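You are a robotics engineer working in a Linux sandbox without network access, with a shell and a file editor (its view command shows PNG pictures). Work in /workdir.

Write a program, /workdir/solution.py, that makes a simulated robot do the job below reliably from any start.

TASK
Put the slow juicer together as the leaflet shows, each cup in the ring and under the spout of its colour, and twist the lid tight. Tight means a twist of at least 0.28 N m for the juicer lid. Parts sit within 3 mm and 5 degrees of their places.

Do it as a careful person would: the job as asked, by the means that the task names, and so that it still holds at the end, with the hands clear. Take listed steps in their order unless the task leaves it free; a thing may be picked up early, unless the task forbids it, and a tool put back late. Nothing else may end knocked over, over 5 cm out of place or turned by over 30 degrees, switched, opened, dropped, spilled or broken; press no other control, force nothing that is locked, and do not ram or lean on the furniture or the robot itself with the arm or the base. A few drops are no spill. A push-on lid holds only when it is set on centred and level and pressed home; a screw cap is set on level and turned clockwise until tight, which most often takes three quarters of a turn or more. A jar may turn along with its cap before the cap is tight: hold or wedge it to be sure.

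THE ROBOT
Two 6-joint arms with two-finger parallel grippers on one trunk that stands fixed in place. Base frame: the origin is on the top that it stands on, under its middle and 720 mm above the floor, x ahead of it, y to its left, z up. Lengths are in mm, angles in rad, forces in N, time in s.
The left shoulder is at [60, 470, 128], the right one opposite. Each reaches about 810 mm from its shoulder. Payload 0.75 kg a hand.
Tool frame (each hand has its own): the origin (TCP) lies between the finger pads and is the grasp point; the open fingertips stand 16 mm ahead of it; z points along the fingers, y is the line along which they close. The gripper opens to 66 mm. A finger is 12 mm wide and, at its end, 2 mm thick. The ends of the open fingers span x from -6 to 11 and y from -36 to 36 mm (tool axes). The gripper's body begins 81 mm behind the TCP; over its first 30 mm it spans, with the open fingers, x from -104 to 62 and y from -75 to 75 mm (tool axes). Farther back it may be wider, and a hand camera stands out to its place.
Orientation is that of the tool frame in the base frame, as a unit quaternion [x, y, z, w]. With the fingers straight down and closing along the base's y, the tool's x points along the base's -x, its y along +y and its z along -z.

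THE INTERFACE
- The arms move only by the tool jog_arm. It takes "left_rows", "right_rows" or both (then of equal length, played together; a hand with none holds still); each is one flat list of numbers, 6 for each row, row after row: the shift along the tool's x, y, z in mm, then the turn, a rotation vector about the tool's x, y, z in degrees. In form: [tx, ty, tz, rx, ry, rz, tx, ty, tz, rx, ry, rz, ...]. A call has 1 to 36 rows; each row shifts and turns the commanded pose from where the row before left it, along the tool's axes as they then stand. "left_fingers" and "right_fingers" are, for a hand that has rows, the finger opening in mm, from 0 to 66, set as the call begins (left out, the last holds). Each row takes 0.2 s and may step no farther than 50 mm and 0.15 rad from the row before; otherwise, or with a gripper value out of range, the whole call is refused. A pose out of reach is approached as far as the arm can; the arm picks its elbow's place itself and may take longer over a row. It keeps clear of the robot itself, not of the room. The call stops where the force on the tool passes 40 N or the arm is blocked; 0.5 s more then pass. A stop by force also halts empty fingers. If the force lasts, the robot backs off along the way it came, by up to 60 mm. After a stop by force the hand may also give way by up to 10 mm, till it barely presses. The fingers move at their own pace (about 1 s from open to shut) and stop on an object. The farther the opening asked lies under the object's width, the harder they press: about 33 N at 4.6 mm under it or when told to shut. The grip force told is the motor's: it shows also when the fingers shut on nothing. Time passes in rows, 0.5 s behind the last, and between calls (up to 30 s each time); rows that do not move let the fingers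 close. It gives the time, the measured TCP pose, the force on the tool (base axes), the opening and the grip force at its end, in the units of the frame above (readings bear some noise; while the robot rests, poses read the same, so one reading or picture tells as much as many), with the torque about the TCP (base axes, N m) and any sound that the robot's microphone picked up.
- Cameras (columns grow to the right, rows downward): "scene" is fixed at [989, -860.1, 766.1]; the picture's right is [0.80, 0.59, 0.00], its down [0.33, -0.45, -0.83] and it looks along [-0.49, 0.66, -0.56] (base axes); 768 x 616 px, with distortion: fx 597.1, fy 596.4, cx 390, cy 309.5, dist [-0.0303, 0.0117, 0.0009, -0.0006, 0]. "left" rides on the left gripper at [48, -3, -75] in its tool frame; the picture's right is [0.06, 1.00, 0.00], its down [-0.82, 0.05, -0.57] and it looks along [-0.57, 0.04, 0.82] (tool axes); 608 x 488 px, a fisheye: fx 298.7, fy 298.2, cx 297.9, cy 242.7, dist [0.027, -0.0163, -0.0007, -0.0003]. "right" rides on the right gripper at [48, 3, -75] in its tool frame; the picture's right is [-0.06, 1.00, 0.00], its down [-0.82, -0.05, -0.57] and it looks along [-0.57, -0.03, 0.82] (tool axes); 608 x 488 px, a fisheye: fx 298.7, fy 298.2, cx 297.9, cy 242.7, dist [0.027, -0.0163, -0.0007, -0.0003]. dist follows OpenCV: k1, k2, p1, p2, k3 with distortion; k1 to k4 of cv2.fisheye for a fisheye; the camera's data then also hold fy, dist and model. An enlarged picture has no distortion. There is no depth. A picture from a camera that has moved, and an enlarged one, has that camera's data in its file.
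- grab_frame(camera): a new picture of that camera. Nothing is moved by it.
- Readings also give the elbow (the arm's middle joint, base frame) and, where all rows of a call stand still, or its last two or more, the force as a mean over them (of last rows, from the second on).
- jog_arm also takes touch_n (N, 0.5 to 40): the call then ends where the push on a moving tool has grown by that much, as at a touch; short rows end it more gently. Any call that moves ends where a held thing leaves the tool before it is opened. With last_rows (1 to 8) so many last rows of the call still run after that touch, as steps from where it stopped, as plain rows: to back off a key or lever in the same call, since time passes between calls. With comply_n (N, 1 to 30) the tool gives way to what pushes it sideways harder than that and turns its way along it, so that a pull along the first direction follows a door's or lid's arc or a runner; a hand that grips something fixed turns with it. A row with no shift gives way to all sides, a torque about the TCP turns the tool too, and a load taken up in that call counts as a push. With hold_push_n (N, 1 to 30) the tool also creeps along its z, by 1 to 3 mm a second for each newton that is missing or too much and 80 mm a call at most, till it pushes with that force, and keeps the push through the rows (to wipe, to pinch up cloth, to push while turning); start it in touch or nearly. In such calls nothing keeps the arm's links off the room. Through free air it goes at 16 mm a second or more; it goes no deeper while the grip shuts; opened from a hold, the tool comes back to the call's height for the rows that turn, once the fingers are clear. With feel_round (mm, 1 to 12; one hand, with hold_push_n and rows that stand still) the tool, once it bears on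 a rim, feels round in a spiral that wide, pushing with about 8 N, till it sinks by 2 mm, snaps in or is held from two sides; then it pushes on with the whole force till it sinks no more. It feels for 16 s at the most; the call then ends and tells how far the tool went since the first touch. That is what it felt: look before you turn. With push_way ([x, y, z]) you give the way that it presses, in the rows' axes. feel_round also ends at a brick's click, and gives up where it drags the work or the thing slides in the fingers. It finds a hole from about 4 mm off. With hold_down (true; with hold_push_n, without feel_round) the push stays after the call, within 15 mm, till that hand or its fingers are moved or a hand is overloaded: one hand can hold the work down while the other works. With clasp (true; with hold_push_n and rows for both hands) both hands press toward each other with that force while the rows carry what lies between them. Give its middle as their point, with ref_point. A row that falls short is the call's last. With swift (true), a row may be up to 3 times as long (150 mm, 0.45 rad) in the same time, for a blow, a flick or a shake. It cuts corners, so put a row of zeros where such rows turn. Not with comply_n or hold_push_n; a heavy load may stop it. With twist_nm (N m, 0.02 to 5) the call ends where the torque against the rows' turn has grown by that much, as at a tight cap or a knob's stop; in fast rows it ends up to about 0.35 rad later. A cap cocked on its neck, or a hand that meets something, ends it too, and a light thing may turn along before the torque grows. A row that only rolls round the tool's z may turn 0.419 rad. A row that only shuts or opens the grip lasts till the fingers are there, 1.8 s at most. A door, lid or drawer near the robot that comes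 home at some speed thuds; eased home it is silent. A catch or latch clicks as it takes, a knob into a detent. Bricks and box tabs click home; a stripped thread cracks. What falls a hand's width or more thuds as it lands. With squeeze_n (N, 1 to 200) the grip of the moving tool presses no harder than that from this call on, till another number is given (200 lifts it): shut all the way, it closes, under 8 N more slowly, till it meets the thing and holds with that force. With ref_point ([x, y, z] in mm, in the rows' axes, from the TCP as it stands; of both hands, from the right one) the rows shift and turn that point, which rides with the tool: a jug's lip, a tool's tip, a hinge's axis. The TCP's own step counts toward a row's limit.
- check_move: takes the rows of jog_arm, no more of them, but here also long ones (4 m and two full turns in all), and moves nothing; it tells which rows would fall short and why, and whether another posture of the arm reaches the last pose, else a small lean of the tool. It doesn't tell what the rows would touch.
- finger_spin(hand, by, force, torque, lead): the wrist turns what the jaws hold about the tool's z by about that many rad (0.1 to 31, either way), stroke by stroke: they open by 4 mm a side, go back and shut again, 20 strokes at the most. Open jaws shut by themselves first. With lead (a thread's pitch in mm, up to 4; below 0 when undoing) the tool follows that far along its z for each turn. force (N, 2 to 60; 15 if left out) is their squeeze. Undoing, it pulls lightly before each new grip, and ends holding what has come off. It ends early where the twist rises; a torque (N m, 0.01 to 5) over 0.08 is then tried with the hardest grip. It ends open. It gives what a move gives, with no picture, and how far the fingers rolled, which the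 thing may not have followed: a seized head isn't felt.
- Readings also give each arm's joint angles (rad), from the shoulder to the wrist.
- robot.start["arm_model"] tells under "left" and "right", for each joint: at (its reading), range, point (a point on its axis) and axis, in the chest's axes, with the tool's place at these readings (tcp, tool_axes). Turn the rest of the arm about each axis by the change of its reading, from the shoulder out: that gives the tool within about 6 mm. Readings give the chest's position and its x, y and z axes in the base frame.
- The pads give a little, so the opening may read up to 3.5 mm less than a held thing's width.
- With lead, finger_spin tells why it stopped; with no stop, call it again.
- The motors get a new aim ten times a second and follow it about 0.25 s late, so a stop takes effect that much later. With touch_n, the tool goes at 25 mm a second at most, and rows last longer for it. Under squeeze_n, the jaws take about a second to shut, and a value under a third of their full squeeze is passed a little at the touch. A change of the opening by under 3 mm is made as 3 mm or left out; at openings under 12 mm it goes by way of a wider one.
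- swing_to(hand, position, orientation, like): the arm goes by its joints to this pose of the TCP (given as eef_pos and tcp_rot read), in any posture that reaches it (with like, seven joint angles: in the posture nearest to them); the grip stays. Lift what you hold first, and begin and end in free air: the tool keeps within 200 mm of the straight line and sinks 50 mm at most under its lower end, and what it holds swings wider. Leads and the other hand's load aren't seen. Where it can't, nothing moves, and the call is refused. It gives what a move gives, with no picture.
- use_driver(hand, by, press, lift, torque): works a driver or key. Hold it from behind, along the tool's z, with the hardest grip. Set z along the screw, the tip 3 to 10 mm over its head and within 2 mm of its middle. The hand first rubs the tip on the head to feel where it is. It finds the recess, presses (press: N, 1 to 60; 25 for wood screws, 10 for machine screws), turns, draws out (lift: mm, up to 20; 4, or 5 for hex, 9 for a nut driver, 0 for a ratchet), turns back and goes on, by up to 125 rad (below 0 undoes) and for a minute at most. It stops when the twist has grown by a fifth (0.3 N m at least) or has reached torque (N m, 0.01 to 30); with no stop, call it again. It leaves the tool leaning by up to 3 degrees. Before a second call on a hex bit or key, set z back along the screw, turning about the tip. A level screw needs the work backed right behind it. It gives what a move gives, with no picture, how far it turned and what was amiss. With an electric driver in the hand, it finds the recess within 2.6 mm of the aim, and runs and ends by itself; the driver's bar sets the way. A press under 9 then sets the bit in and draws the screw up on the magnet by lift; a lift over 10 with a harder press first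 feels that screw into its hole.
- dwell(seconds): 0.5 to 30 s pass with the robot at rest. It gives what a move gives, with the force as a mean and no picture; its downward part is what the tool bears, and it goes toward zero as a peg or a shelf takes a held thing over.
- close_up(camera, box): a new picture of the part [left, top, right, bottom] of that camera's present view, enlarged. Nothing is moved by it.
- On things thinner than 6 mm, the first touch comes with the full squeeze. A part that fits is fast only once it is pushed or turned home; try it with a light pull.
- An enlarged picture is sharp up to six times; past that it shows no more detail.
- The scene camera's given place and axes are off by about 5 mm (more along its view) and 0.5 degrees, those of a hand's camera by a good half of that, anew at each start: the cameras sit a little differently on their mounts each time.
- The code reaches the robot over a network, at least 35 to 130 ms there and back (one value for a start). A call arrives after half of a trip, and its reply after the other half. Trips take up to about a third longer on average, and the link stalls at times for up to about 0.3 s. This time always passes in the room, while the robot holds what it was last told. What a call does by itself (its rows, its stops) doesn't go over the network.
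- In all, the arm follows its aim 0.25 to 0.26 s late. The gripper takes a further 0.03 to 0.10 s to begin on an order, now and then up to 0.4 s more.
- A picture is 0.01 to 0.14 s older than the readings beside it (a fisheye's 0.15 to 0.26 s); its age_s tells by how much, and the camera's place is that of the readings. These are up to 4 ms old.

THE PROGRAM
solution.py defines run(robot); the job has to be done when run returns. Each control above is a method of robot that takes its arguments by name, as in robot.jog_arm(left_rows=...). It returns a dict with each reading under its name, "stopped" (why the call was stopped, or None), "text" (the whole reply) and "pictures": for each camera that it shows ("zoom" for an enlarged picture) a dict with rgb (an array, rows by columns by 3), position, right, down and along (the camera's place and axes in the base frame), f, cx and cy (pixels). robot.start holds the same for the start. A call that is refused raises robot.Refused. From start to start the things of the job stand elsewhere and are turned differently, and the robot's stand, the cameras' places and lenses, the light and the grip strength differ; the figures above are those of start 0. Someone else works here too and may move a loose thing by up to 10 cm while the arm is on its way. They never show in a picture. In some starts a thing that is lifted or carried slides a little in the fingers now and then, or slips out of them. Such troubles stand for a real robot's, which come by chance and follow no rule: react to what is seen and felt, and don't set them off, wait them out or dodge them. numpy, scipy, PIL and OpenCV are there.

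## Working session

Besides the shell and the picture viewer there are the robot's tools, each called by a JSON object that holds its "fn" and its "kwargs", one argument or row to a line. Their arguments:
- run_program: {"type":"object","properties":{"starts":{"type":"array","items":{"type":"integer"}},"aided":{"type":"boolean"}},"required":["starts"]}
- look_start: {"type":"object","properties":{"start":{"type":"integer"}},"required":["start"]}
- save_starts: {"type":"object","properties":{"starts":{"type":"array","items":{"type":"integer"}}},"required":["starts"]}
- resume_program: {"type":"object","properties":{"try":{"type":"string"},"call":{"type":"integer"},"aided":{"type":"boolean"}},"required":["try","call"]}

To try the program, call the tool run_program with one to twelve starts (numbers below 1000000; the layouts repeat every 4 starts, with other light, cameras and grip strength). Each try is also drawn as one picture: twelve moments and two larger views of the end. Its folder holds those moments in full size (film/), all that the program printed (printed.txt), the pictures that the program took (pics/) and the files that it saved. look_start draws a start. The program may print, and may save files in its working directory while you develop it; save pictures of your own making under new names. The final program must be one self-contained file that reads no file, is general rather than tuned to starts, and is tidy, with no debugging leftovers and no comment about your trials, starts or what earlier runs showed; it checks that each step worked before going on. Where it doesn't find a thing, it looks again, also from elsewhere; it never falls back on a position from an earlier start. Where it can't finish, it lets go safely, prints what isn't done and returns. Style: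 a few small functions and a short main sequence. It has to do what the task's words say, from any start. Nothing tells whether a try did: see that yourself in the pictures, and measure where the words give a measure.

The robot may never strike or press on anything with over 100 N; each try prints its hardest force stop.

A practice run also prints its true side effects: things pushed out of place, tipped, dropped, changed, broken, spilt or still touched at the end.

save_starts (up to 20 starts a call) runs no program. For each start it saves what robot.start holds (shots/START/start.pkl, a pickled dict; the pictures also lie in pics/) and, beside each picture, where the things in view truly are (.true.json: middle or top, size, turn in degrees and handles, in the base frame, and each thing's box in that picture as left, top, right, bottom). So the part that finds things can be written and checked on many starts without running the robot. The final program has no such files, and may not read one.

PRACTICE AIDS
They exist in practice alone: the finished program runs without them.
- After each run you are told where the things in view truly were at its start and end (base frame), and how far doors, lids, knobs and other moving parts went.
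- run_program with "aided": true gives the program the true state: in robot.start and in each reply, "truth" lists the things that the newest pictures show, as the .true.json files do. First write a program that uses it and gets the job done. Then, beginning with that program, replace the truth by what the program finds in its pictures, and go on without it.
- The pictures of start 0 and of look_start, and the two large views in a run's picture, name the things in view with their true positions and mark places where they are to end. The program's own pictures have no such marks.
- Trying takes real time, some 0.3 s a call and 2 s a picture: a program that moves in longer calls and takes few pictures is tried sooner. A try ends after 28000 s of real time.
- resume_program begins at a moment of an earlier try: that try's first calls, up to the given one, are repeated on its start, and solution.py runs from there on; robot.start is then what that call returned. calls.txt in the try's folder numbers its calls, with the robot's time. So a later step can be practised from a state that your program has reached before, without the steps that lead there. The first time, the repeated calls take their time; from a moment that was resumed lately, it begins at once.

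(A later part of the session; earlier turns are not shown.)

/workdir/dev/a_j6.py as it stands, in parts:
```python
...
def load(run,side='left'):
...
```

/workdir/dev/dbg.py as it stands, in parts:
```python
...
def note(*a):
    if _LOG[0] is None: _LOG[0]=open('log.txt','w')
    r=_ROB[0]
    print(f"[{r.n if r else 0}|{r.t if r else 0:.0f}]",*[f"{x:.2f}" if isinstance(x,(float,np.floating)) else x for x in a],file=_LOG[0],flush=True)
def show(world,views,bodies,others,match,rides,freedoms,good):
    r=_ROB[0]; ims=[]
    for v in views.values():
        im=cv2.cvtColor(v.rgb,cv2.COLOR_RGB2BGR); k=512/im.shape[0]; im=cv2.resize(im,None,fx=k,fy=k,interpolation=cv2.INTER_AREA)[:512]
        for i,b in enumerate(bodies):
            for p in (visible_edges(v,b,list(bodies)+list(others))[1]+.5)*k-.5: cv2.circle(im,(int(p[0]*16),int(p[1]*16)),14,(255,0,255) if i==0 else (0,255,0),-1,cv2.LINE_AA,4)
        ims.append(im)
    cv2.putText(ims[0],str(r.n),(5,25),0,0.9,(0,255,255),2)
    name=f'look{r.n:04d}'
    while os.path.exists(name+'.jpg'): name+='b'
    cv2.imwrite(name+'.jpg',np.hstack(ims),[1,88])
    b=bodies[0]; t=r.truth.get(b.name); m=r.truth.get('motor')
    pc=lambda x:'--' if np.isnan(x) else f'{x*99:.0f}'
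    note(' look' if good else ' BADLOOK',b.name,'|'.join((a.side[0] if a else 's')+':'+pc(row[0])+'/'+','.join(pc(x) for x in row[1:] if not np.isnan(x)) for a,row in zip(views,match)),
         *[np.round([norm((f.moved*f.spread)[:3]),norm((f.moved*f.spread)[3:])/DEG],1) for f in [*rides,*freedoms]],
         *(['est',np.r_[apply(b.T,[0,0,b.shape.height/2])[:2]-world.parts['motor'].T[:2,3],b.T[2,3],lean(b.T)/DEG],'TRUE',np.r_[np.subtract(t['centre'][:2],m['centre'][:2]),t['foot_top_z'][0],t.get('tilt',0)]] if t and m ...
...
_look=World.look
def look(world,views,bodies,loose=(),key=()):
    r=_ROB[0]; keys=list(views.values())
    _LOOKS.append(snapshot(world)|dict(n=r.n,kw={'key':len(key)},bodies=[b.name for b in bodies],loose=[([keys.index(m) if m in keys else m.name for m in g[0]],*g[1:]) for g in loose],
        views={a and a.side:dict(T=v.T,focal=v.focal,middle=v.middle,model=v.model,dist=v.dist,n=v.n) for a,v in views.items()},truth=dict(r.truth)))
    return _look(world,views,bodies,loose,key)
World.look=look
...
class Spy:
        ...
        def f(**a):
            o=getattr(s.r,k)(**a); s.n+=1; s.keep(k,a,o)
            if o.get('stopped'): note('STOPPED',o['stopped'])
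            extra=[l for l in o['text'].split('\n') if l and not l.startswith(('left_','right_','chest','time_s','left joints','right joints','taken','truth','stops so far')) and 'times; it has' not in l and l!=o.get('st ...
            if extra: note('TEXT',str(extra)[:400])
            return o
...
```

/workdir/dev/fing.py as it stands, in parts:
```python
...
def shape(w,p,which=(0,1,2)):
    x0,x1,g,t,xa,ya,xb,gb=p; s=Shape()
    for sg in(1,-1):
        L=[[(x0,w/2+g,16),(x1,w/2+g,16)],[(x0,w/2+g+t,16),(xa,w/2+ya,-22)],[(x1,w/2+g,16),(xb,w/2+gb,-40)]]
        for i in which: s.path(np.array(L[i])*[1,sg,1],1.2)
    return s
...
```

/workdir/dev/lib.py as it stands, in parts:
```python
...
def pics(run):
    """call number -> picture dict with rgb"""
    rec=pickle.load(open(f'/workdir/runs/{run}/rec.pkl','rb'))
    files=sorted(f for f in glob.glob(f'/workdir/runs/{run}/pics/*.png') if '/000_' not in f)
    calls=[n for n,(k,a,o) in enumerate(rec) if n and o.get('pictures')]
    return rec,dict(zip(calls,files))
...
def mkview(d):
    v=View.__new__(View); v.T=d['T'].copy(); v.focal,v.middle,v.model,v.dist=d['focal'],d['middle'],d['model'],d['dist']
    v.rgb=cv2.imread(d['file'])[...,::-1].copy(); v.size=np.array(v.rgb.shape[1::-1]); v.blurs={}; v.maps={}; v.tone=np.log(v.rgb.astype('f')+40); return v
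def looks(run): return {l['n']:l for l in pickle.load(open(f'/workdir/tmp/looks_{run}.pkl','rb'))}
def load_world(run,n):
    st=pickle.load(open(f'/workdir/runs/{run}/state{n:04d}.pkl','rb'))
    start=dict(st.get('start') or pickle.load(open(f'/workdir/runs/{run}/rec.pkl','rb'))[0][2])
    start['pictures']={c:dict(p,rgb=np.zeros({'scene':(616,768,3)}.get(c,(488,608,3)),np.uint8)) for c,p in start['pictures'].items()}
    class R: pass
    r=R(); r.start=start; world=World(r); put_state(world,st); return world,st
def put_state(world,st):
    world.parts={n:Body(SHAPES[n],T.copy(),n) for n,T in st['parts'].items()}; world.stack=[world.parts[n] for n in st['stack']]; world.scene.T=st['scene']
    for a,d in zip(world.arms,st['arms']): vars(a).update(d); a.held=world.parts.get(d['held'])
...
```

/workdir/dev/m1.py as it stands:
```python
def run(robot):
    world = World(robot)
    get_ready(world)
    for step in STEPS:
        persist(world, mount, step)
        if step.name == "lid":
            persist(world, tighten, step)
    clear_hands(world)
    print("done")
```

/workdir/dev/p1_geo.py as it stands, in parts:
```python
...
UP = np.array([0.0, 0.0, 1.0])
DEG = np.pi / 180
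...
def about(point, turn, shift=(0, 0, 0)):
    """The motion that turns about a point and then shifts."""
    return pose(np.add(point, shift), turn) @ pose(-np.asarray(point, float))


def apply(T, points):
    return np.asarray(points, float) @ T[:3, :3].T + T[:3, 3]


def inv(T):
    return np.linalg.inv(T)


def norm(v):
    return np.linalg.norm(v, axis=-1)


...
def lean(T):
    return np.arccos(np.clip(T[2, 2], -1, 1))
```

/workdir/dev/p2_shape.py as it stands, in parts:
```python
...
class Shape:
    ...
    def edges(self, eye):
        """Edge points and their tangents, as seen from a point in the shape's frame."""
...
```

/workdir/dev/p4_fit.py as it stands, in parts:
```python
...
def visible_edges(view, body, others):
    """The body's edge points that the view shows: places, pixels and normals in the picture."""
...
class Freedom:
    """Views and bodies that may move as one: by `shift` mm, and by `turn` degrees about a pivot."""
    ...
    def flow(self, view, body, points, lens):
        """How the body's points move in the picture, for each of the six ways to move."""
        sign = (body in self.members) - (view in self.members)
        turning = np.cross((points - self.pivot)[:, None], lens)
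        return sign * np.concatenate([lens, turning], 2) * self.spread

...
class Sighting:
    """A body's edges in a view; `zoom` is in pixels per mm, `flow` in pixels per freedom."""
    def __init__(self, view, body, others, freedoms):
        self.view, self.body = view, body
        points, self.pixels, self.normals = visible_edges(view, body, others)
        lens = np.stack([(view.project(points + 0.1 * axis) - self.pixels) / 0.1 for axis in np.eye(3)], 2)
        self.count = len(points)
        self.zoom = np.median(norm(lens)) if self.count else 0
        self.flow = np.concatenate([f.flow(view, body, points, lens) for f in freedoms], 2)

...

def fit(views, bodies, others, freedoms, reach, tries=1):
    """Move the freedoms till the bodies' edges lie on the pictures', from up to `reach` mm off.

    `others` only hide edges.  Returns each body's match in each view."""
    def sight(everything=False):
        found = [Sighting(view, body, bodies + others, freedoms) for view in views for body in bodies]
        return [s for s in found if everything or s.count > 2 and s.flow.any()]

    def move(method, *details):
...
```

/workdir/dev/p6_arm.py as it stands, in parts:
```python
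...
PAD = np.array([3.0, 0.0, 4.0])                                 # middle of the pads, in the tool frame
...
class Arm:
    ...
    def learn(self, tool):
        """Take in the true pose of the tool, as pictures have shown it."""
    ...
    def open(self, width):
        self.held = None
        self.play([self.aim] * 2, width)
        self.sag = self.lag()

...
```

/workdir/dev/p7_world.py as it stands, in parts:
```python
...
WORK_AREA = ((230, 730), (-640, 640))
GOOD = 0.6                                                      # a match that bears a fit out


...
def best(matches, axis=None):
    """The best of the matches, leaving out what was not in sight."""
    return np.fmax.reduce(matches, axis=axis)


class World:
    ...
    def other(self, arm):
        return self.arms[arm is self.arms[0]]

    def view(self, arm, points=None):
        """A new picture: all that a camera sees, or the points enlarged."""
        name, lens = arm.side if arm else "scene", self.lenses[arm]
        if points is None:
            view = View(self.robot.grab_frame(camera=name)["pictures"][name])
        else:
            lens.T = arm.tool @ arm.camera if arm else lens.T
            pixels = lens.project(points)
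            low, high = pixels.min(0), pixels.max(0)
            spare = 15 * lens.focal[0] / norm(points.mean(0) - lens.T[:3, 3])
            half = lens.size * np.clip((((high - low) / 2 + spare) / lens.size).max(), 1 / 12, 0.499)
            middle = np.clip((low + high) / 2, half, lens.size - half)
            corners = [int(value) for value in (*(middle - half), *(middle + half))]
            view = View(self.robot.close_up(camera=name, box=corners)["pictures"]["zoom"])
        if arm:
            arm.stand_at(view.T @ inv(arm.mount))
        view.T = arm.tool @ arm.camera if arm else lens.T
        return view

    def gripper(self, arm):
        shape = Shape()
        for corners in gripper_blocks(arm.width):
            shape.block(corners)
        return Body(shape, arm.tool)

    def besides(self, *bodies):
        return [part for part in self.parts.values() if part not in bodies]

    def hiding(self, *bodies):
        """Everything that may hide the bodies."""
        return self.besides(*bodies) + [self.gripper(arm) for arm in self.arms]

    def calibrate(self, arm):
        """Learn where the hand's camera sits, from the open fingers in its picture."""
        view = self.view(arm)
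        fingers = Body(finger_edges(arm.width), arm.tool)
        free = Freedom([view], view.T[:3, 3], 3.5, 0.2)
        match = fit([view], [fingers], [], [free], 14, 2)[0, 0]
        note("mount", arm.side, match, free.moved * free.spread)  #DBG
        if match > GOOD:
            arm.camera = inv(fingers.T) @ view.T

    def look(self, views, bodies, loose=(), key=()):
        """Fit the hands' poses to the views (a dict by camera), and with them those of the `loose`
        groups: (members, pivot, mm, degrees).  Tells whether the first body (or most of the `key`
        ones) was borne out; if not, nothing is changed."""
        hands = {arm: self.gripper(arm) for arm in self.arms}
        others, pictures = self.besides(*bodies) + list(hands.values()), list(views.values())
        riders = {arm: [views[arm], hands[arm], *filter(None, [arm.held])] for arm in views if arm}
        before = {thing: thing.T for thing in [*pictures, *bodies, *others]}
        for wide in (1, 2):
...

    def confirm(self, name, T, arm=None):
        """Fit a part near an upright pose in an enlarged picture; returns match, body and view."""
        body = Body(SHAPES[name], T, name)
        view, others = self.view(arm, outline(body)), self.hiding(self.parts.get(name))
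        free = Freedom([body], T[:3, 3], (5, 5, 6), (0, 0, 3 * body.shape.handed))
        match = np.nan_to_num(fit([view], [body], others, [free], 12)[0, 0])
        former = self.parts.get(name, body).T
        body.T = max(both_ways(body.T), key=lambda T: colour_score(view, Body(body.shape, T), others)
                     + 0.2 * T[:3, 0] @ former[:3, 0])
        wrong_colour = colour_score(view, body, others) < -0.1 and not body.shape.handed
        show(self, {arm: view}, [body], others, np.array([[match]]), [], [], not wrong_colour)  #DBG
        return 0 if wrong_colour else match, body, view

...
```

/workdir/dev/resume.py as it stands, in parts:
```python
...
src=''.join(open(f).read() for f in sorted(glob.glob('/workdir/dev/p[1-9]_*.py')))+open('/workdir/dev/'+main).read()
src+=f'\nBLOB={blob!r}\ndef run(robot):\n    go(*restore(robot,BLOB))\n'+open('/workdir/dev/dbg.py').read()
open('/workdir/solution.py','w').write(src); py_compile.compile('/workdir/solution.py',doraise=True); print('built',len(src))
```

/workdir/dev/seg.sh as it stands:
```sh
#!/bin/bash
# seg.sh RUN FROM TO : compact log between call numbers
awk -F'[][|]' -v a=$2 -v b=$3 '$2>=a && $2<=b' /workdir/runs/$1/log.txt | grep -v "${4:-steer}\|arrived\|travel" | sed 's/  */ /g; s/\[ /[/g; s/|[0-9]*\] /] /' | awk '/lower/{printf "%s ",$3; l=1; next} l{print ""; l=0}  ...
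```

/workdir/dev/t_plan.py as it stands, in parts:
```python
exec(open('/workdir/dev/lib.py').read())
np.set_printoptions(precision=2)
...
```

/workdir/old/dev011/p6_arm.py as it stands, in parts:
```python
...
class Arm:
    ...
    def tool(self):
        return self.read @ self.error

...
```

View /workdir/tmp/a.png

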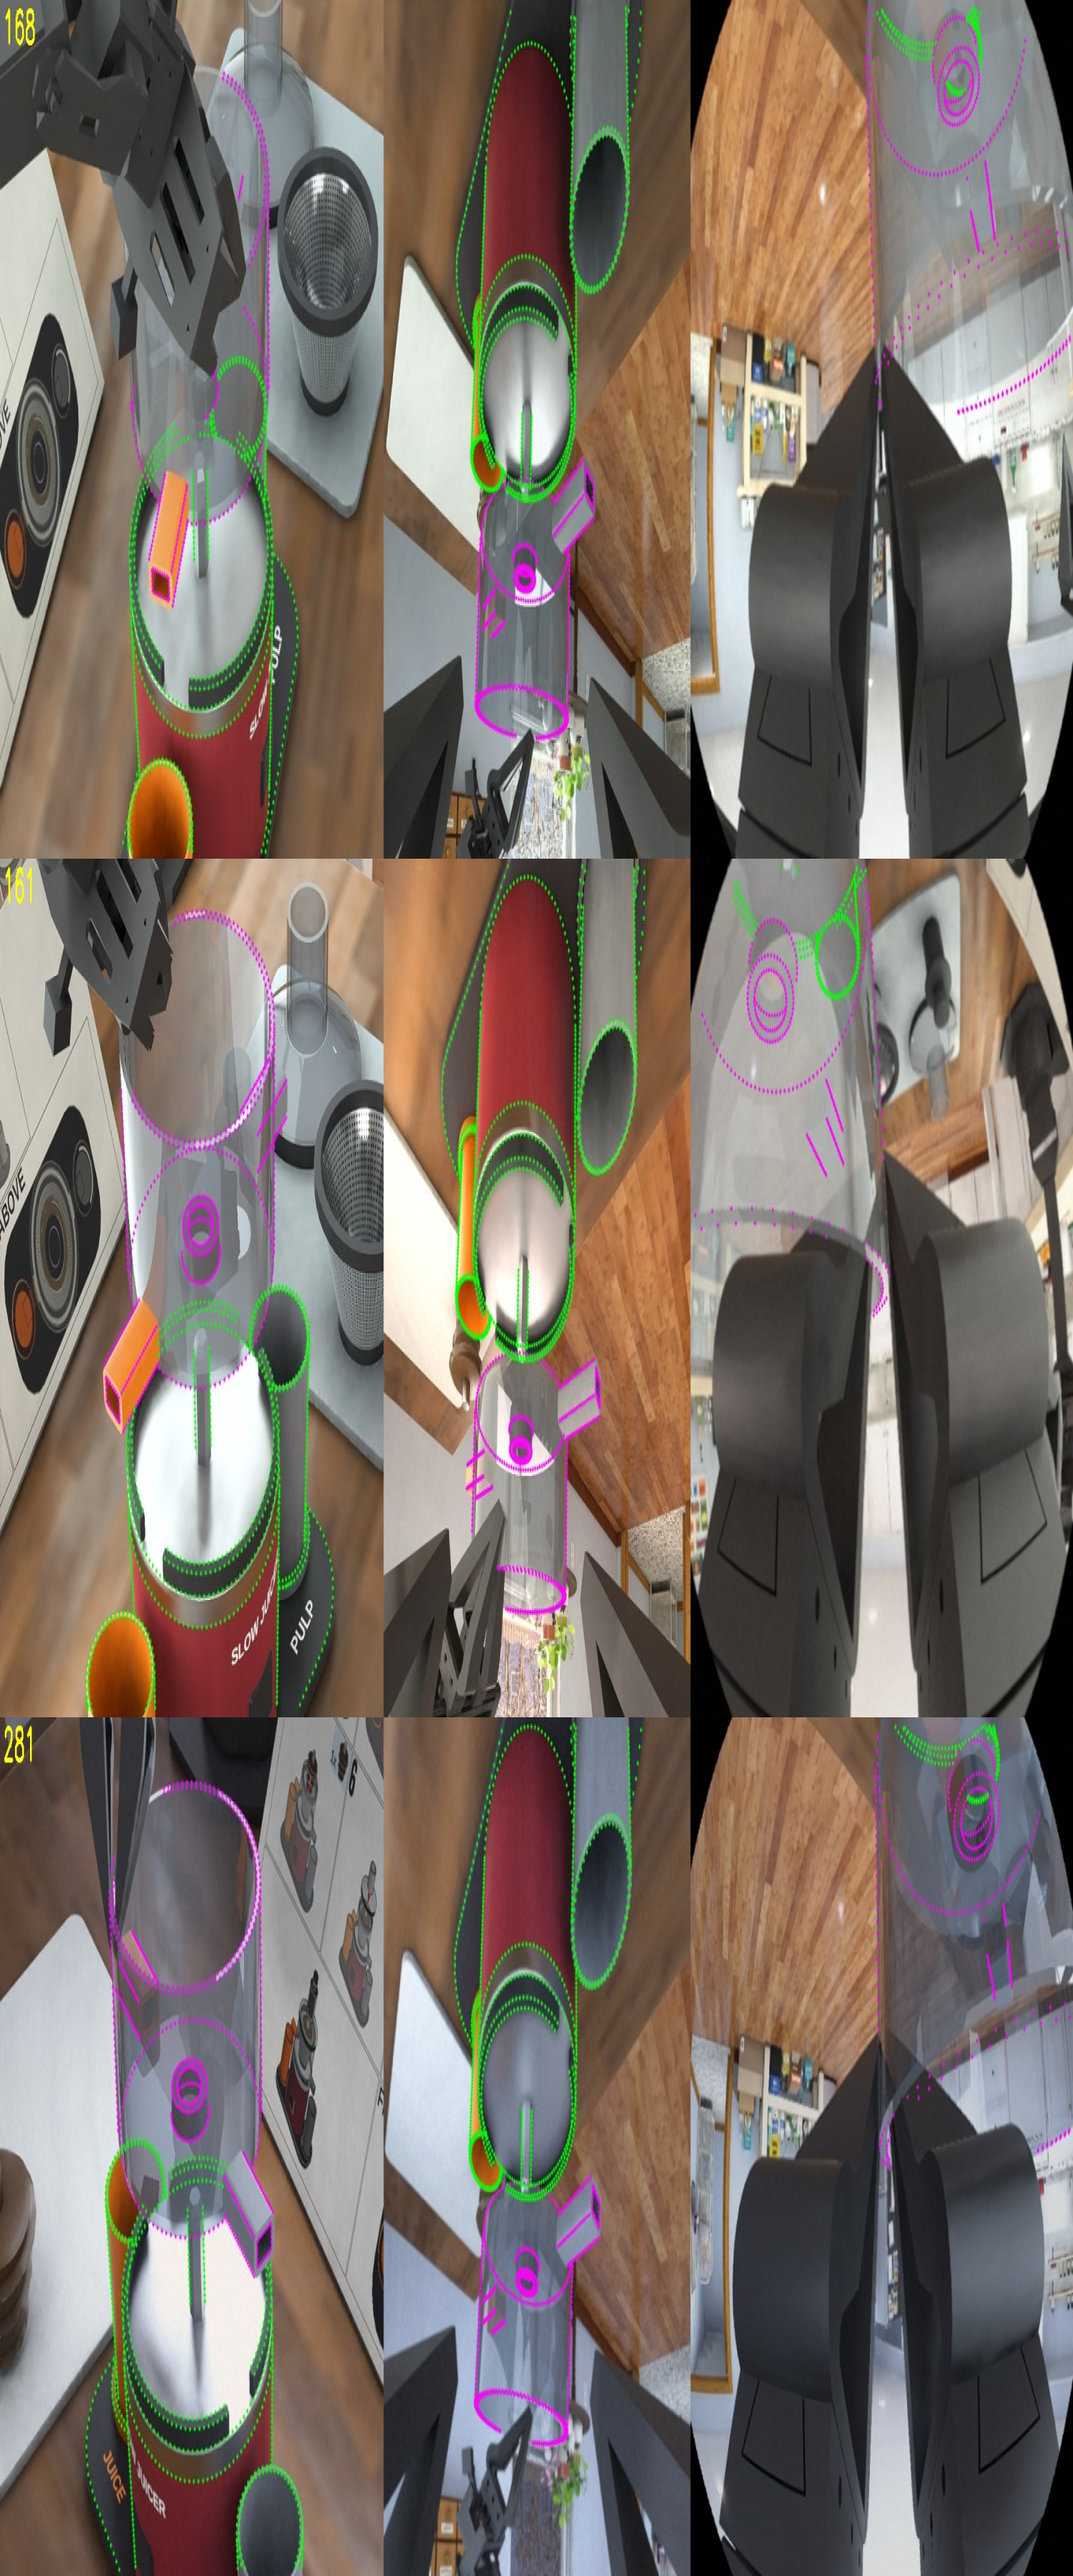

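```bash
cd /workdir; cat > dev/mont.py <<'E'
import sys,cv2,numpy as np
def mont(ims,cols,w,out='/workdir/tmp/a.png'):
    ims=[cv2.imread(i) if isinstance(i,str) else i for i in ims]
    h=int(w*min(i.shape[0]/i.shape[1] for i in ims))
    ims=[cv2.resize(i,(w,h),interpolation=cv2.INTER_AREA) for i in ims]
    while len(ims)%cols: ims.append(np.zeros_like(ims[0]))
    cv2.imwrite(out,np.vstack([np.hstack(ims[i:i+cols]) for i in range(0,len(ims),cols)]))
if __name__=='__main__': mont(sys.argv[3:],int(sys.argv[1]),int(sys.argv[2]))
E
python3 - <<'E'
exec(open('dev/lib.py').read())
for run,lo,hi in (('021_start12',340,470),('021_start21',385,470)):
    rec=pickle.load(open(f'runs/{run}/rec.pkl','rb'))
    tr={};last=None;prev=None
    print(run)
    for n,(k,a,o) in enumerate(rec):
        for t in o.get('truth') or []: tr[t['name'].replace('juicer ','')]=t
        if lo<=n<=hi:
            if k=='jog_arm': last=o
            if k=='grab_frame' and last:
                A,M=tr['lid'],tr['drum']
                print(n,f"lid z {A['foot_top_z'][0]:.0f} y {A['yaw']:.0f} t {A['tilt']} | drum z {M['foot_top_z'][0]:.0f} y {M['yaw']:.0f} t {M['tilt']}",end=' ;; ')
    print()
E
```

```text
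021_start12
344 lid z 214 y 103 t 2 | drum z 125 y 89 t 0 ;; 354 lid z 202 y 105 t 0 | drum z 125 y 89 t 0 ;; 359 lid z 220 y 104 t 2 | drum z 125 y 89 t 0 ;; 373 lid z 201 y 106 t 2 | drum z 125 y 88 t 0 ;; 379 lid z 218 y 104 t 3 | drum z 125 y 88 t 0 ;; 394 lid z 202 y 102 t 0 | drum z 125 y 88 t 0 ;; 399 lid z 217 y 100 t 2 | drum z 125 y 89 t 0 ;; 416 lid z 202 y 100 t 1 | drum z 125 y 89 t 0 ;; 420 lid z 40 y 113 t 4 | drum z 125 y 89 t 0 ;; 430 lid z 8 y 114 t 0 | drum z 125 y 89 t 0 ;; 431 lid z 8 y 114 t 0 | drum z 125 y 89 t 0 ;; 433 lid z 8 y 114 t 0 | drum z 125 y 89 t 0 ;; 438 lid z 8 y 114 t 0 | drum z 125 y 89 t 0 ;; 443 lid z 8 y 114 t 0 | drum z 125 y 89 t 0 ;; 446 lid z 8 y 114 t 0 | drum z 125 y 89 t 0 ;; 451 lid z 8 y 114 t 0 | drum z 125 y 89 t 0 ;; 455 lid z 39 y 114 t 0 | drum z 125 y 89 t 0 ;; 460 lid z 231 y 108 t 5 | drum z 125 y 89 t 0 ;; 463 lid z 12 y 116 t 5 | drum z 125 y 89 t 0 ;; 
021_start21
389 lid z 212 y 88 t 2 | drum z 125 y 86 t 0 ;; 397 lid z 202 y 90 t 0 | drum z 125 y 86 t 0 ;; 404 lid z 218 y 88 t 2 | drum z 125 y 86 t 0 ;; 417 lid z 202 y 91 t 2 | drum z 125 y 86 t 0 ;; 427 lid z 216 y 87 t 2 | drum z 125 y 86 t 0 ;; 438 lid z 202 y 86 t 0 | drum z 125 y 86 t 0 ;; 443 lid z 217 y 84 t 2 | drum z 125 y 86 t 0 ;; 459 lid z 201 y 84 t 1 | drum z 125 y 86 t 0 ;; 463 lid z 45 y 99 t 1 | drum z 125 y 86 t 0 ;; 
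```

```bash
cd /workdir; python3 - <<'E'
exec(open('dev/lib.py').read())
for run,lo,hi in (('021_start12',480,735),):
    rec=pickle.load(open(f'runs/{run}/rec.pkl','rb'))
    tr={};last=None;prev=None
    for n,(k,a,o) in enumerate(rec):
        for t in o.get('truth') or []: tr[t['name'].replace('juicer ','')]=t
        if lo<=n<=hi:
            if k=='grab_frame':
                A,M=tr['lid'],tr['drum']
                s=f"lid z {A['foot_top_z'][0]:.0f} y {A['yaw']:.0f} t {A['tilt']} | drum z {M['foot_top_z'][0]:.0f} y {M['yaw']:.0f} t {M['tilt']}"
                if s!=prev: print(n,s,end=' ;; ')
                prev=s
    print()
E
dev/seg.sh 021_start12 570 625 | cut -c1-150
```

```text
483 lid z 8 y 115 t 0 | drum z 125 y 89 t 0 ;; 500 lid z 38 y 116 t 0 | drum z 125 y 89 t 0 ;; 505 lid z 250 y 119 t 2 | drum z 125 y 89 t 0 ;; 510 lid z 215 y 119 t 2 | drum z 125 y 89 t 0 ;; 525 lid z 202 y 117 t 0 | drum z 125 y 89 t 0 ;; 532 lid z 215 y 114 t 2 | drum z 125 y 89 t 0 ;; 538 lid z 216 y 117 t 2 | drum z 125 y 89 t 0 ;; 551 lid z 202 y 120 t 1 | drum z 124 y 89 t 1 ;; 557 lid z 213 y 116 t 3 | drum z 125 y 89 t 0 ;; 568 lid z 202 y 115 t 0 | drum z 125 y 88 t 0 ;; 574 lid z 216 y 113 t 2 | drum z 125 y 88 t 0 ;; 585 lid z 202 y 117 t 0 | drum z 125 y 88 t 0 ;; 589 lid z 43 y 123 t 3 | drum z 125 y 88 t 0 ;; 599 lid z 8 y 123 t 0 | drum z 125 y 88 t 0 ;; 652 lid z 39 y 123 t 1 | drum z 125 y 88 t 0 ;; 657 lid z 247 y 112 t 3 | drum z 125 y 88 t 0 ;; 667 lid z 213 y 112 t 2 | drum z 125 y 88 t 0 ;; 676 lid z 202 y 114 t 0 | drum z 125 y 89 t 0 ;; 681 lid z 217 y 113 t 1 | drum z 125 y 88 t 0 ;; 691 lid z 202 y 114 t 0 | drum z 125 y 89 t 0 ;; 696 lid z 220 y 112 t 2 | drum z 125 y 88 t 0 ;; 708 lid z 202 y 114 t 1 | drum z 124 y 88 t 1 ;; 714 lid z 216 y 111 t 3 |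 drum z 125 y 88 t 0 ;; 727 lid z 202 y 110 t 0 | drum z 125 y 89 t 0 ;; 731 lid z 85 y 119 t 0 | drum z 8 y 98 t 0 ;; 
[574] look lid s:84/72,70,28,90,20|r:79/63,68,56,74,41|l:51/48,77,49 [0.1 0. ] [0.5 0.2] [0.2 1.1] [1.3 0. ] [0.3 0.1] est [-2.4 -0.4 218.4 2.2] TRUE 
[574] OFF lid [1.6 16.4 2.2] [-0.6 -1.5]
[575] CHECKPOINT lined up lid 575
14.82 12.87 9.93 10.53 7.92 5.39 0.28 -0.90 
[585] BADLOOK lid s:82/55,71,31,86,22|r:81/52,71,47,86,39|l:56/33,49,58 [0.2 0. ] [0.3 0.3] [0.2 0.8] [1.7 0. ] [0.3 0.2] est [-0. 0.8 200.8 0. ] TRUE
[585] BADLOOK lid s:83/55,73,32,86,22|r:81/50,72,47,86,38|l:55/33,50,58 [0.3 0. ] [0.3 0.2] [0.2 0.7] [1.7 0. ] [0.3 0.2] est [-0.1 0.8 200.7 0. ] TRU
[585] OFF lid [0.7 -1.1 0.7] [0.6 0.2]
[586] TROUBLE the lid did not go in
[586] CHECKPOINT trouble 586
[589] BADLOOK lid l:36/52,67,61,53,50,84 [5.5 1.1] est [-51.9 356.3 50.7 0.8] TRUE [-54. 356. 43. 3.]
[589] BADLOOK lid l:36/50,68,61,52,50,84 [5.6 1.2] est [-51.9 356.5 50.8 0.8] TRUE [-54. 356. 43. 3.]
[599] look lid l:60/87,83,72,81 [5.7 1.5] est [-54.9 354.3 7.9 2.1] TRUE [-54. 356. 8. 0.]
[600] look motor r:82/90,84,69,87,64 [1.2 0.3] est [0. 0. 0. 0.] TRUE [0. 0. 0. 0.]
[600] CHECKPOINT lid 600
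[601] look lid s:48/ est [-51.8 349.7 11.9 2.1] TRUE [-54. 356. 8. 0.]
[603] look lid s:85/ est [-53.6 353.1 9.5 0. ] TRUE [-54. 356. 8. 0.]
[603] PLAN lid 0.93 left -64.06 -71.69 70.00 1
[607] look drum r:75/78,78,84,62,51,70,97 [2.3 0.4] est [-0.3 0.7 124. 0.3] TRUE [-1. 1. 125. 0.]
[612] look lid s:79/83,52,56,63,53|l:59/68,62,71,72,57,81 [5.8 0.7] [1.8 0. ] [0.7 0. ] est [-53.6 353.6 8.6 0. ] TRUE [-54. 356. 8. 0.]
[615] look lid s:83/84,55,62,67,51|l:68/62,56,86,73,66,94 [1. 0.1] [1.1 0. ] [1. 0.] est [-53.2 352.8 9.3 0. ] TRUE [-54. 356. 8. 0.]
[620] look lid s:82/80,53,56,65,50|l:62/66,49,77,59,41 [0.6 0.1] [0.2 0. ] [0.9 0. ] est [-53.2 352.7 9.4 0. ] TRUE [-54. 356. 8. 0.]
[620] grasp miss [-0.1 0. 0.6 -0.4 0.4 -0.9]
[621] width 47.70
[622] STOPPED stopped in row 7 (left hand): the held thing left the tool; the commanded pose is now the measured one
[622] TROUBLE stopped in row 7 (left hand): the held thing left the tool; the commanded pose is now the measured one
[622] CHECKPOINT trouble 622
```

```bash
cd /workdir; mkdir -p old/v021; cp dev/p[1-8]*.py dev/m1.py dev/dbg.py old/v021/; python3 - <<'E'
import re
p='dev/p4_fit.py'; s=open(p).read()
old=s[s.index('def fit(views'):]
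new='''def grade(views, bodies, others):
    """Each body's match in each view, and one score for them all."""
    sightings = [Sighting(view, body, bodies + others, []) for view in views for body in bodies]
    match = np.array([s.match() for s in sightings])
    score = np.nan_to_num(match - 0.4) @ np.sqrt([s.count for s in sightings])
    return match.reshape(len(views), -1), score


def fit(views, bodies, others, freedoms, reach, tries=1):
    """Move the freedoms till the bodies' edges lie on the pictures', from up to `reach` mm off.

    `others` only hide edges.  Returns the grade of the fit."""
    def move(method, *details):
        sightings = [Sighting(view, body, bodies + others, freedoms) for view in views for body in bodies]
        sightings = [s for s in sightings if s.count > 2 and s.flow.any()]
        if sightings:
            amount = method(sightings, np.concatenate([f.moved for f in freedoms]), *details)
            for freedom, part in zip(freedoms, amount.reshape(-1, 6)):
                freedom.move(part)

    movers = freedoms + [member for f in freedoms for member in f.members]
    start, results = [dict(vars(thing)) for thing in movers], []
    for seed in range(tries):
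        for thing, state in zip(movers, start):
            vars(thing).update(state)
        for grain in reach / 16 / 2 ** np.arange(6):
            if grain > 0.3:
                move(search, grain, np.random.default_rng(seed))
            if grain > 0.15:
                move(settle, 0.8 * grain)
        for _ in range(2):
            move(settle, 0.125)
        results.append((*grade(views, bodies, others), [dict(vars(thing)) for thing in movers]))
    match, score, states = max(results, key=lambda result: result[1])
    for thing, state in zip(movers, states):
        vars(thing).update(state)
    return match, score


'''
s=s.replace(old,new)
s=s.replace('''        self.flow = np.concatenate([f.flow(view, body, points, lens) for f in freedoms], 2)''',
'''        self.flow = np.concatenate([lens[..., :0]] + [f.flow(view, body, points, lens) for f in freedoms], 2)''')
open(p,'w').write(s)

p='dev/p7_world.py'; s=open(p).read()
s=s.replace('''match = fit([view], [fingers], [], [free], 14, 2)[0, 0]''','''match = fit([view], [fingers], [], [free], 14, 2)[0].item()''')
s=s.replace('''np.nan_to_num(fit([view], [body], others, [free], 12)[0, 0])''','''np.nan_to_num(fit([view], [body], others, [free], 12)[0].item())''')
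old=s[s.index('    def look(self'):s.index('    def confirm(self')]
new='''    def look(self, views, bodies, loose=(), enough=lambda seen: seen[0]):
        """Fit the hands' poses to the views (a dict by camera), and with them those of the `loose`
        groups: (members, pivot, mm, degrees).  If the first body does not fit clearly, the fit is
        tried again from farther off, since that body may have been moved or slid in the fingers.
        Tells whether `enough` bodies were seen; if not, nothing is changed."""
        hands = {arm: self.gripper(arm) for arm in self.arms}
        others, pictures = self.besides(*bodies) + list(hands.values()), list(views.values())
        arms, things = list(filter(None, views)), [*pictures, *bodies, *others]

        def ride(arm, doubt, load):
            members = [views[arm], hands[arm], *filter(None, [load])]
            return Freedom(members, apply(arm.tool, -40 * UP), doubt, doubt / 3)

        def set_poses(poses):
            for thing, T in zip(things, poses):
                thing.T = T

        before, results = [thing.T for thing in things], []
        for wide in (1, 2):
            rides = [ride(arm, wide * arm.doubt, arm.held) for arm in arms]
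            for arm, free in zip(arms, rides):
                if free.spread[0] > 1.2:
                    fit([views[arm]] if wide > 1 else pictures, bodies, others, [free],
                        min(7 * free.spread[0], 60), 2 * wide - 1)
            if wide > 1 and loose:
                members, pivot, shift, turn = loose[0]
                fit(pictures, bodies, others, [Freedom(members, pivot, 4 * shift, 4 * turn)], 35, 3)
                for arm in filter(lambda arm: arm.held, arms):
                    fit([views[arm]], bodies, others, [ride(arm, 2 * arm.doubt, None)], 20)
            freedoms = [Freedom(*group) for group in loose]
            match, score = fit(pictures, bodies, others, rides + freedoms, 7)
            lost = [row < GOOD - 0.1 for row, arm in zip(best(match, 1), views) if arm and not arm.held]
            good = enough(best(match, 0) > GOOD) and not any(lost)
            show(self, views, bodies, others, match, rides, freedoms, good, score)  #DBG
            results += [(score - MARGIN * wide, [thing.T for thing in things])] * bool(good)
            set_poses(before)
            if good and not (match[:, 0] < CLEAR).any():
                break
        if results:
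            set_poses(max(results, key=lambda result: result[0])[1])
            for arm in arms:
                arm.learn(hands[arm].T)
                arm.in_hand = inv(arm.tool) @ arm.held.T if arm.held else None
        return bool(results)

    def take_bearings(self, arm):
        """Learn where a hand is from all the parts that its camera sees."""
        view, parts = self.view(arm), self.besides(self.other(arm).held)
        parts.sort(key=lambda part: -len(visible_edges(view, part, self.hiding())[0]))
        return self.look({arm: view}, parts, enough=lambda seen: seen[0] or seen.sum() > 1)

'''
s=s.replace(old,new)
s=s.replace('''GOOD = 0.6                                                      # a match that bears a fit out
''','''GOOD, CLEAR = 0.6, 0.7                                          # matches that bear a fit out, and beyond doubt
MARGIN = 1.0
''')
s=s.replace('np.array([[match]]), [], [], not wrong_colour)','np.array([[match]]), [], [], not wrong_colour, 0)')
open(p,'w').write(s)

p='dev/dbg.py'; s=open(p).read()
s=s.replace('freedoms,good):','freedoms,good,score):').replace("note(' look' if good else ' BADLOOK',b.name,","note(' look' if good else ' BADLOOK',b.name,f'{score:.1f}',")
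s=s.replace("def look(world,views,bodies,loose=(),key=()):","def look(world,views,bodies,loose=(),**kw):").replace("kw={'key':len(key)}","kw={'key':2*('enough' in kw and bool(loose))+99*(not loose)}").replace("_look(world,views,bodies,loose,key)","_look(world,views,bodies,loose,**kw)")
open(p,'w').write(s)
E
cat > dev/t_look2.py <<'E'
"""Replay recorded looks with the present code. usage: t_look2.py MODE RUN..."""
exec(open('/workdir/dev/lib.py').read())
import multiprocessing as mp, warnings; warnings.simplefilter('ignore')
TR=[]
def show(world,views,bodies,others,match,rides,freedoms,good,score): TR.append((good,round(score,1),match[:,0].round(2).tolist(),err(world,bodies[0])))
CUR={}
def err(world,b):
    t,m=CUR['truth'].get(b.name),CUR['truth'].get('motor')
    if not t: return 0
    e=apply(b.T,[0,0,b.shape.height/2])-world.parts['motor'].T[:3,3]-np.subtract(t['centre'],[*m['centre'][:2],0])
    return round(float(norm(e)),1),round(float(abs(lean(b.T)/DEG-t['tilt'])),1)
def setup(run,l):
    rec,files=PIC[run]
    world=W[run]; put_state(world,l)
    for a in world.arms: a.grasp=None
    views={}
    for side,d in l['views'].items():
        views[{'left':world.arms[0],'right':world.arms[1],None:None}[side]]=mkview(d|{'file':files[d['n']]})
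    vs=list(views.values())
    loose=[([vs[m] if isinstance(m,int) else world.parts[m] for m in g[0]],*g[1:]) for g in l['loose']]
    k=l['kw']['key']
    kw={'enough':(lambda seen: seen[0] or seen.sum()>1)} if not loose else {'enough':(lambda seen: seen[0] and seen[1:].any())} if k==2 else {}
    CUR['truth']=l['truth']
    return world,views,[world.parts[b] for b in l['bodies']],loose,kw
def one(job):
    run,i,slide=job; l=LL[run][i]; world,views,bodies,loose,kw=setup(run,l); TR.clear()
    if slide:
        a=[a for a in world.arms if a.held][0]; rng=np.random.default_rng(i)
        a.held.T=about(apply(a.tool,PAD),a.tool[:3,1]*rng.normal()*3*DEG,UP*slide)@a.held.T; a.in_hand=inv(a.tool)@a.held.T
    t=time.process_time(); ok=world.look(views,bodies,loose,**kw)
    return run[4:],l['n'],bodies[0].name,slide,ok,err(world,bodies[0]),round(time.process_time()-t,1),list(TR)
mode,runs=sys.argv[1],sys.argv[2:]
PIC={r:pics(r) for r in runs}; LL={r:pickle.load(open(f'/workdir/runs/{r}/looks.pkl','rb')) for r in runs}
W={r:load_world(r,int(sorted(glob.glob(f'/workdir/runs/{r}/state*'))[0][-8:-4]))[0] for r in runs}
jobs=[]
for r in runs:
    log=open(f'/workdir/runs/{r}/log.txt').read(); import re
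    bad={int(x) for x in re.findall(r'\[(\d+)\|\d+\]  BADLOOK',log)}; seen={}
    for i,l in enumerate(LL[r]):
        held=[a['held'] for a in l['arms'] if a['held']]
        key=(l['bodies'][0],l['kw']['key'],bool(held)); seen[key]=seen.get(key,0)+1
        if mode=='bad' and (l['n'] in bad and seen.setdefault(('b',*key),[]).__len__()<3 or (r,l['n']) in {('021_start7',82),('021_start7',87)}): jobs.append((r,i,0)); seen.setdefault(('b',*key),[]).append(1)
        if mode=='slide' and held and l['loose'] and l['kw']['key']==2 and seen[key]<=2: jobs+=[(r,i,0),(r,i,(8,15)[seen[key]%2])]
        if mode=='all' and seen[key]%3==0 and seen[key]<13: jobs.append((r,i,0))
print(len(jobs),'jobs')
with mp.Pool(2) as p: out=p.map(one,jobs,1)
pickle.dump(out,open('/workdir/tmp/t_look2.pkl','wb'))
for o in out:
    if mode=='bad' or not o[4] or o[5] and (o[5][0]>3 or o[5][1]>2): print(*o)
E=np.array([o[5] for o in out if o[4] and o[5]]); print('ok',sum(o[4] for o in out),'of',len(out),'wide',sum(len(o[7])>1 for o in out),'median err',np.median(E,0),'cpu',np.mean([o[6] for o in out]))
E
time python3 dev/t_look2.py bad 021_start7 021_start11 021_start22 021_start21 | cut -c1-200
```

```text
41 jobs
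start7 82 pulp cup 0 True (1.4, 0.2) 4.5 [(True, np.float64(15.8), [0.75, 0.54], (10.9, 0.4)), (True, np.float64(21.6), [0.9, 0.82], (1.4, 0.2))]
start7 87 pulp cup 0 True (1.1, 0.6) 3.0 [(True, np.float64(17.5), [0.79, 0.58], (10.4, 0.6)), (True, np.float64(19.6), [0.76, 0.65], (1.1, 0.6))]
start7 169 strainer 0 True (2.4, 0.0) 0.7 [(True, np.float64(9.1), [0.94], (2.4, 0.0))]
start7 179 lid 0 True (2.1, 0.0) 4.6 [(True, np.float64(11.1), [0.45], (2.1, 0.0)), (True, np.float64(10.3), [0.44], (2.1, 0.0))]
start7 186 pulp cup 0 True (4.3, 2.4) 5.7 [(np.False_, np.float64(19.9), [0.38, 0.58], (7.1, 2.4)), (True, np.float64(24.5), [0.57, 0.69], (4.3, 2.4))]
start7 202 pulp cup 0 False (4.4, 2.4) 2.4 [(np.False_, np.float64(10.9), [0.57, 0.57], (4.5, 2.4)), (np.False_, np.float64(11.1), [0.57, 0.58], (4.6, 2.4))]
start7 208 lid 0 True (2.1, 0.0) 5.0 [(True, np.float64(13.0), [0.52], (2.1, 0.0)), (True, np.float64(12.9), [0.51], (2.1, 0.0))]
start7 281 drum 0 True (0.6, 0.1) 8.7 [(True, np.float64(44.6), [0.8, 0.63, 0.42], (0.6, 0.1)), (True, np.float64(43.9), [0.63, 0.33, 0.68], (27.0, 0.9))]
start7 539 lid 0 True (1.8, 0.1) 8.9 [(True, np.float64(54.9), [0.88, 0.8, 0.53], (1.8, 0.1)), (True, np.float64(55.4), [0.86, 0.81, 0.54], (1.8, 0.0))]
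start7 542 lid 0 True (1.8, 0.0) 8.5 [(True, np.float64(52.8), [0.86, 0.8, 0.5], (1.8, 0.0)), (True, np.float64(53.3), [0.87, 0.79, 0.53], (1.8, 0.0))]
start7 548 motor 0 True (0.5, 0.0) 1.3 [(True, np.float64(14.5), [0.79], (0.5, 0.0))]
start7 551 lid 0 True (1.0, 0.1) 1.4 [(True, np.float64(46.7), [0.9, nan, nan], (1.0, 0.1))]
start7 558 lid 0 True (1.0, 0.0) 6.1 [(True, np.float64(18.8), [0.59], (1.0, 0.0)), (True, np.float64(18.8), [0.58], (1.0, 0.0))]
start7 639 pusher 0 True (4.9, 1.4) 6.6 [(np.False_, np.float64(35.5), [0.6, 0.59, 0.54], (3.1, 1.0)), (True, np.float64(33.4), [0.68, 0.59, 0.51], (4.9, 1.4))]
start11 100 pulp cup 0 False (8.2, 18.0) 2.1 [(np.False_, np.float64(-8.2), [0.36, 0.08], (9.9, 16.3)), (np.False_, np.float64(-6.1), [0.39, 0.16], (13.0, 14.7))]
start11 163 drum 0 False (13.8, 1.3) 6.9 [(np.False_, np.float64(-15.5), [0.35, 0.25], (12.3, 0.1)), (np.False_, np.float64(-11.6), [0.44, 0.35], (31.6, 21.8))]
start11 168 drum 0 False (2.7, 0.9) 9.0 [(np.False_, np.float64(-23.5), [0.29, 0.26, 0.32], (2.6, 0.9)), (np.False_, np.float64(-23.8), [0.21, 0.26, 0.31], (26.4, 9.5))]
start11 171 motor 0 False (0.5, 0.0) 2.6 [(np.False_, np.float64(-4.3), [0.37], (0.5, 0.0)), (np.False_, np.float64(-2.7), [0.42], (0.5, 0.0))]
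start11 970 auger 0 False (5.2, 7.9) 8.4 [(np.False_, np.float64(-16.0), [nan, 0.32, 0.41], (9.5, 8.5)), (np.False_, np.float64(-15.2), [0.28, 0.31, 0.4], (22.2, 1.6))]
start11 1005 auger 0 False (3.7, 5.6) 5.8 [(np.False_, np.float64(-14.6), [0.36, 0.37, 0.48], (2.6, 5.7)), (np.False_, np.float64(-12.3), [0.39, 0.37, 0.57], (13.9, 1.7))]
start11 1426 auger 0 False (7.4, 8.1) 5.8 [(np.False_, np.float64(-19.2), [0.35, 0.26, 0.44], (5.8, 8.8)), (np.False_, np.float64(-13.3), [0.31, 0.38, 0.64], (22.2, 7.8))]
start11 1483 auger 0 False (427.0, 69.0) 2.7 [(np.False_, np.float64(-3.2), [0.25, 0.3], (427.8, 69.0)), (np.False_, np.float64(-2.1), [0.34, 0.28], (426.0, 69.0))]
start11 1517 auger 0 False (236.0, 69.0) 6.4 [(np.False_, np.float64(-13.7), [nan, 0.24], (235.5, 69.0)), (np.False_, np.float64(-11.8), [nan, 0.33], (233.0, 69.0))]
start11 1542 auger 0 False (236.3, 69.0) 7.7 [(np.False_, np.float64(-16.9), [0.27, 0.36], (235.1, 69.0)), (np.False_, np.float64(-15.3), [0.37, 0.36], (253.8, 69.0))]
start22 161 drum 0 True (1.2, 0.3) 9.1 [(True, np.float64(62.3), [0.78, 0.86, 0.46], (1.2, 0.3)), (np.False_, np.float64(29.9), [0.21, 0.37, 0.21], (37.9, 16.3))]
start22 164 drum 0 False (2.1, 0.5) 2.7 [(np.False_, np.float64(2.2), [0.53], (1.6, 0.4)), (np.False_, np.float64(1.8), [0.53], (2.8, 1.6))]
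start22 176 drum 0 True (0.7, 1.1) 4.6 [(True, np.float64(12.3), [0.61], (0.7, 1.1)), (True, np.float64(12.0), [0.61], (0.7, 1.1))]
start22 219 drum 0 True (1.5, 0.4) 8.3 [(True, np.float64(51.9), [0.81, 0.74, 0.43], (1.5, 0.4)), (True, np.float64(47.1), [0.81, 0.73, 0.13], (1.5, 0.4))]
start22 222 drum 0 True (1.2, 0.7) 4.5 [(True, np.float64(5.0), [0.29], (1.2, 0.7)), (True, np.float64(5.3), [0.29], (1.3, 0.7))]
start22 263 drum 0 True (1.0, 0.5) 9.8 [(True, np.float64(57.5), [0.8, 0.82, 0.34], (1.0, 0.5)), (np.False_, np.float64(41.4), [0.34, 0.44, 0.44], (24.9, 6.7))]
start22 266 drum 0 False (3.5, 0.6) 2.0 [(np.False_, np.float64(-2.1), [0.39], (3.4, 0.6)), (np.False_, np.float64(-2.7), [0.39], (3.0, 0.5))]
start22 277 drum 0 True (1.8, 1.4) 4.2 [(True, np.float64(12.8), [0.69], (1.8, 1.4)), (True, np.float64(13.1), [0.69], (1.8, 1.4))]
start22 341 drum 0 True (3.6, 1.2) 7.2 [(np.False_, np.float64(24.4), [0.55, 0.54], (3.5, 1.2)), (True, np.float64(27.8), [0.66, 0.58], (3.6, 1.2))]
start22 371 drum 0 True (1.5, 1.8) 4.3 [(True, np.float64(13.5), [0.67], (1.5, 1.8)), (True, np.float64(13.3), [0.66], (1.5, 1.8))]
start21 17 motor 0 True (0.5, 0.0) 1.3 [(True, np.float64(18.4), [0.79], (0.5, 0.0))]
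start21 77 pulp cup 0 False (53.6, 0.0) 3.9 [(np.False_, np.float64(8.0), [0.09, 0.19], (53.5, 0.0)), (np.False_, np.float64(12.9), [0.28, 0.3], (38.3, 0.0))]
start21 397 lid 0 True (1.8, 0.3) 7.5 [(True, np.float64(52.7), [0.89, 0.79, 0.62], (1.8, 0.3)), (True, np.float64(53.5), [0.89, 0.8, 0.63], (1.8, 0.3))]
start21 417 lid 0 True (1.9, 0.3) 7.7 [(True, np.float64(50.4), [0.86, 0.78, 0.67], (1.9, 0.3)), (True, np.float64(51.1), [0.87, 0.77, 0.68], (1.9, 0.3))]
start21 438 lid 0 True (1.6, 0.3) 7.3 [(True, np.float64(47.5), [0.9, 0.79, 0.63], (1.6, 0.3)), (True, np.float64(48.8), [0.9, 0.81, 0.66], (1.6, 0.3))]
start21 463 lid 0 True (7.6, 0.3) 4.3 [(True, np.float64(16.5), [0.58], (7.6, 0.3)), (True, np.float64(17.3), [0.58], (7.8, 0.2))]
start21 590 lid 0 True (7.3, 2.2) 4.3 [(True, np.float64(14.9), [0.49], (7.3, 2.2)), (True, np.float64(14.7), [0.49], (7.5, 2.2))]
ok 27 of 41 wide 37 median err [1.6 0.3] cpu 5.31219512195122
real	1m52.036s
user	3m39.686s
sys	0m1.120s
```

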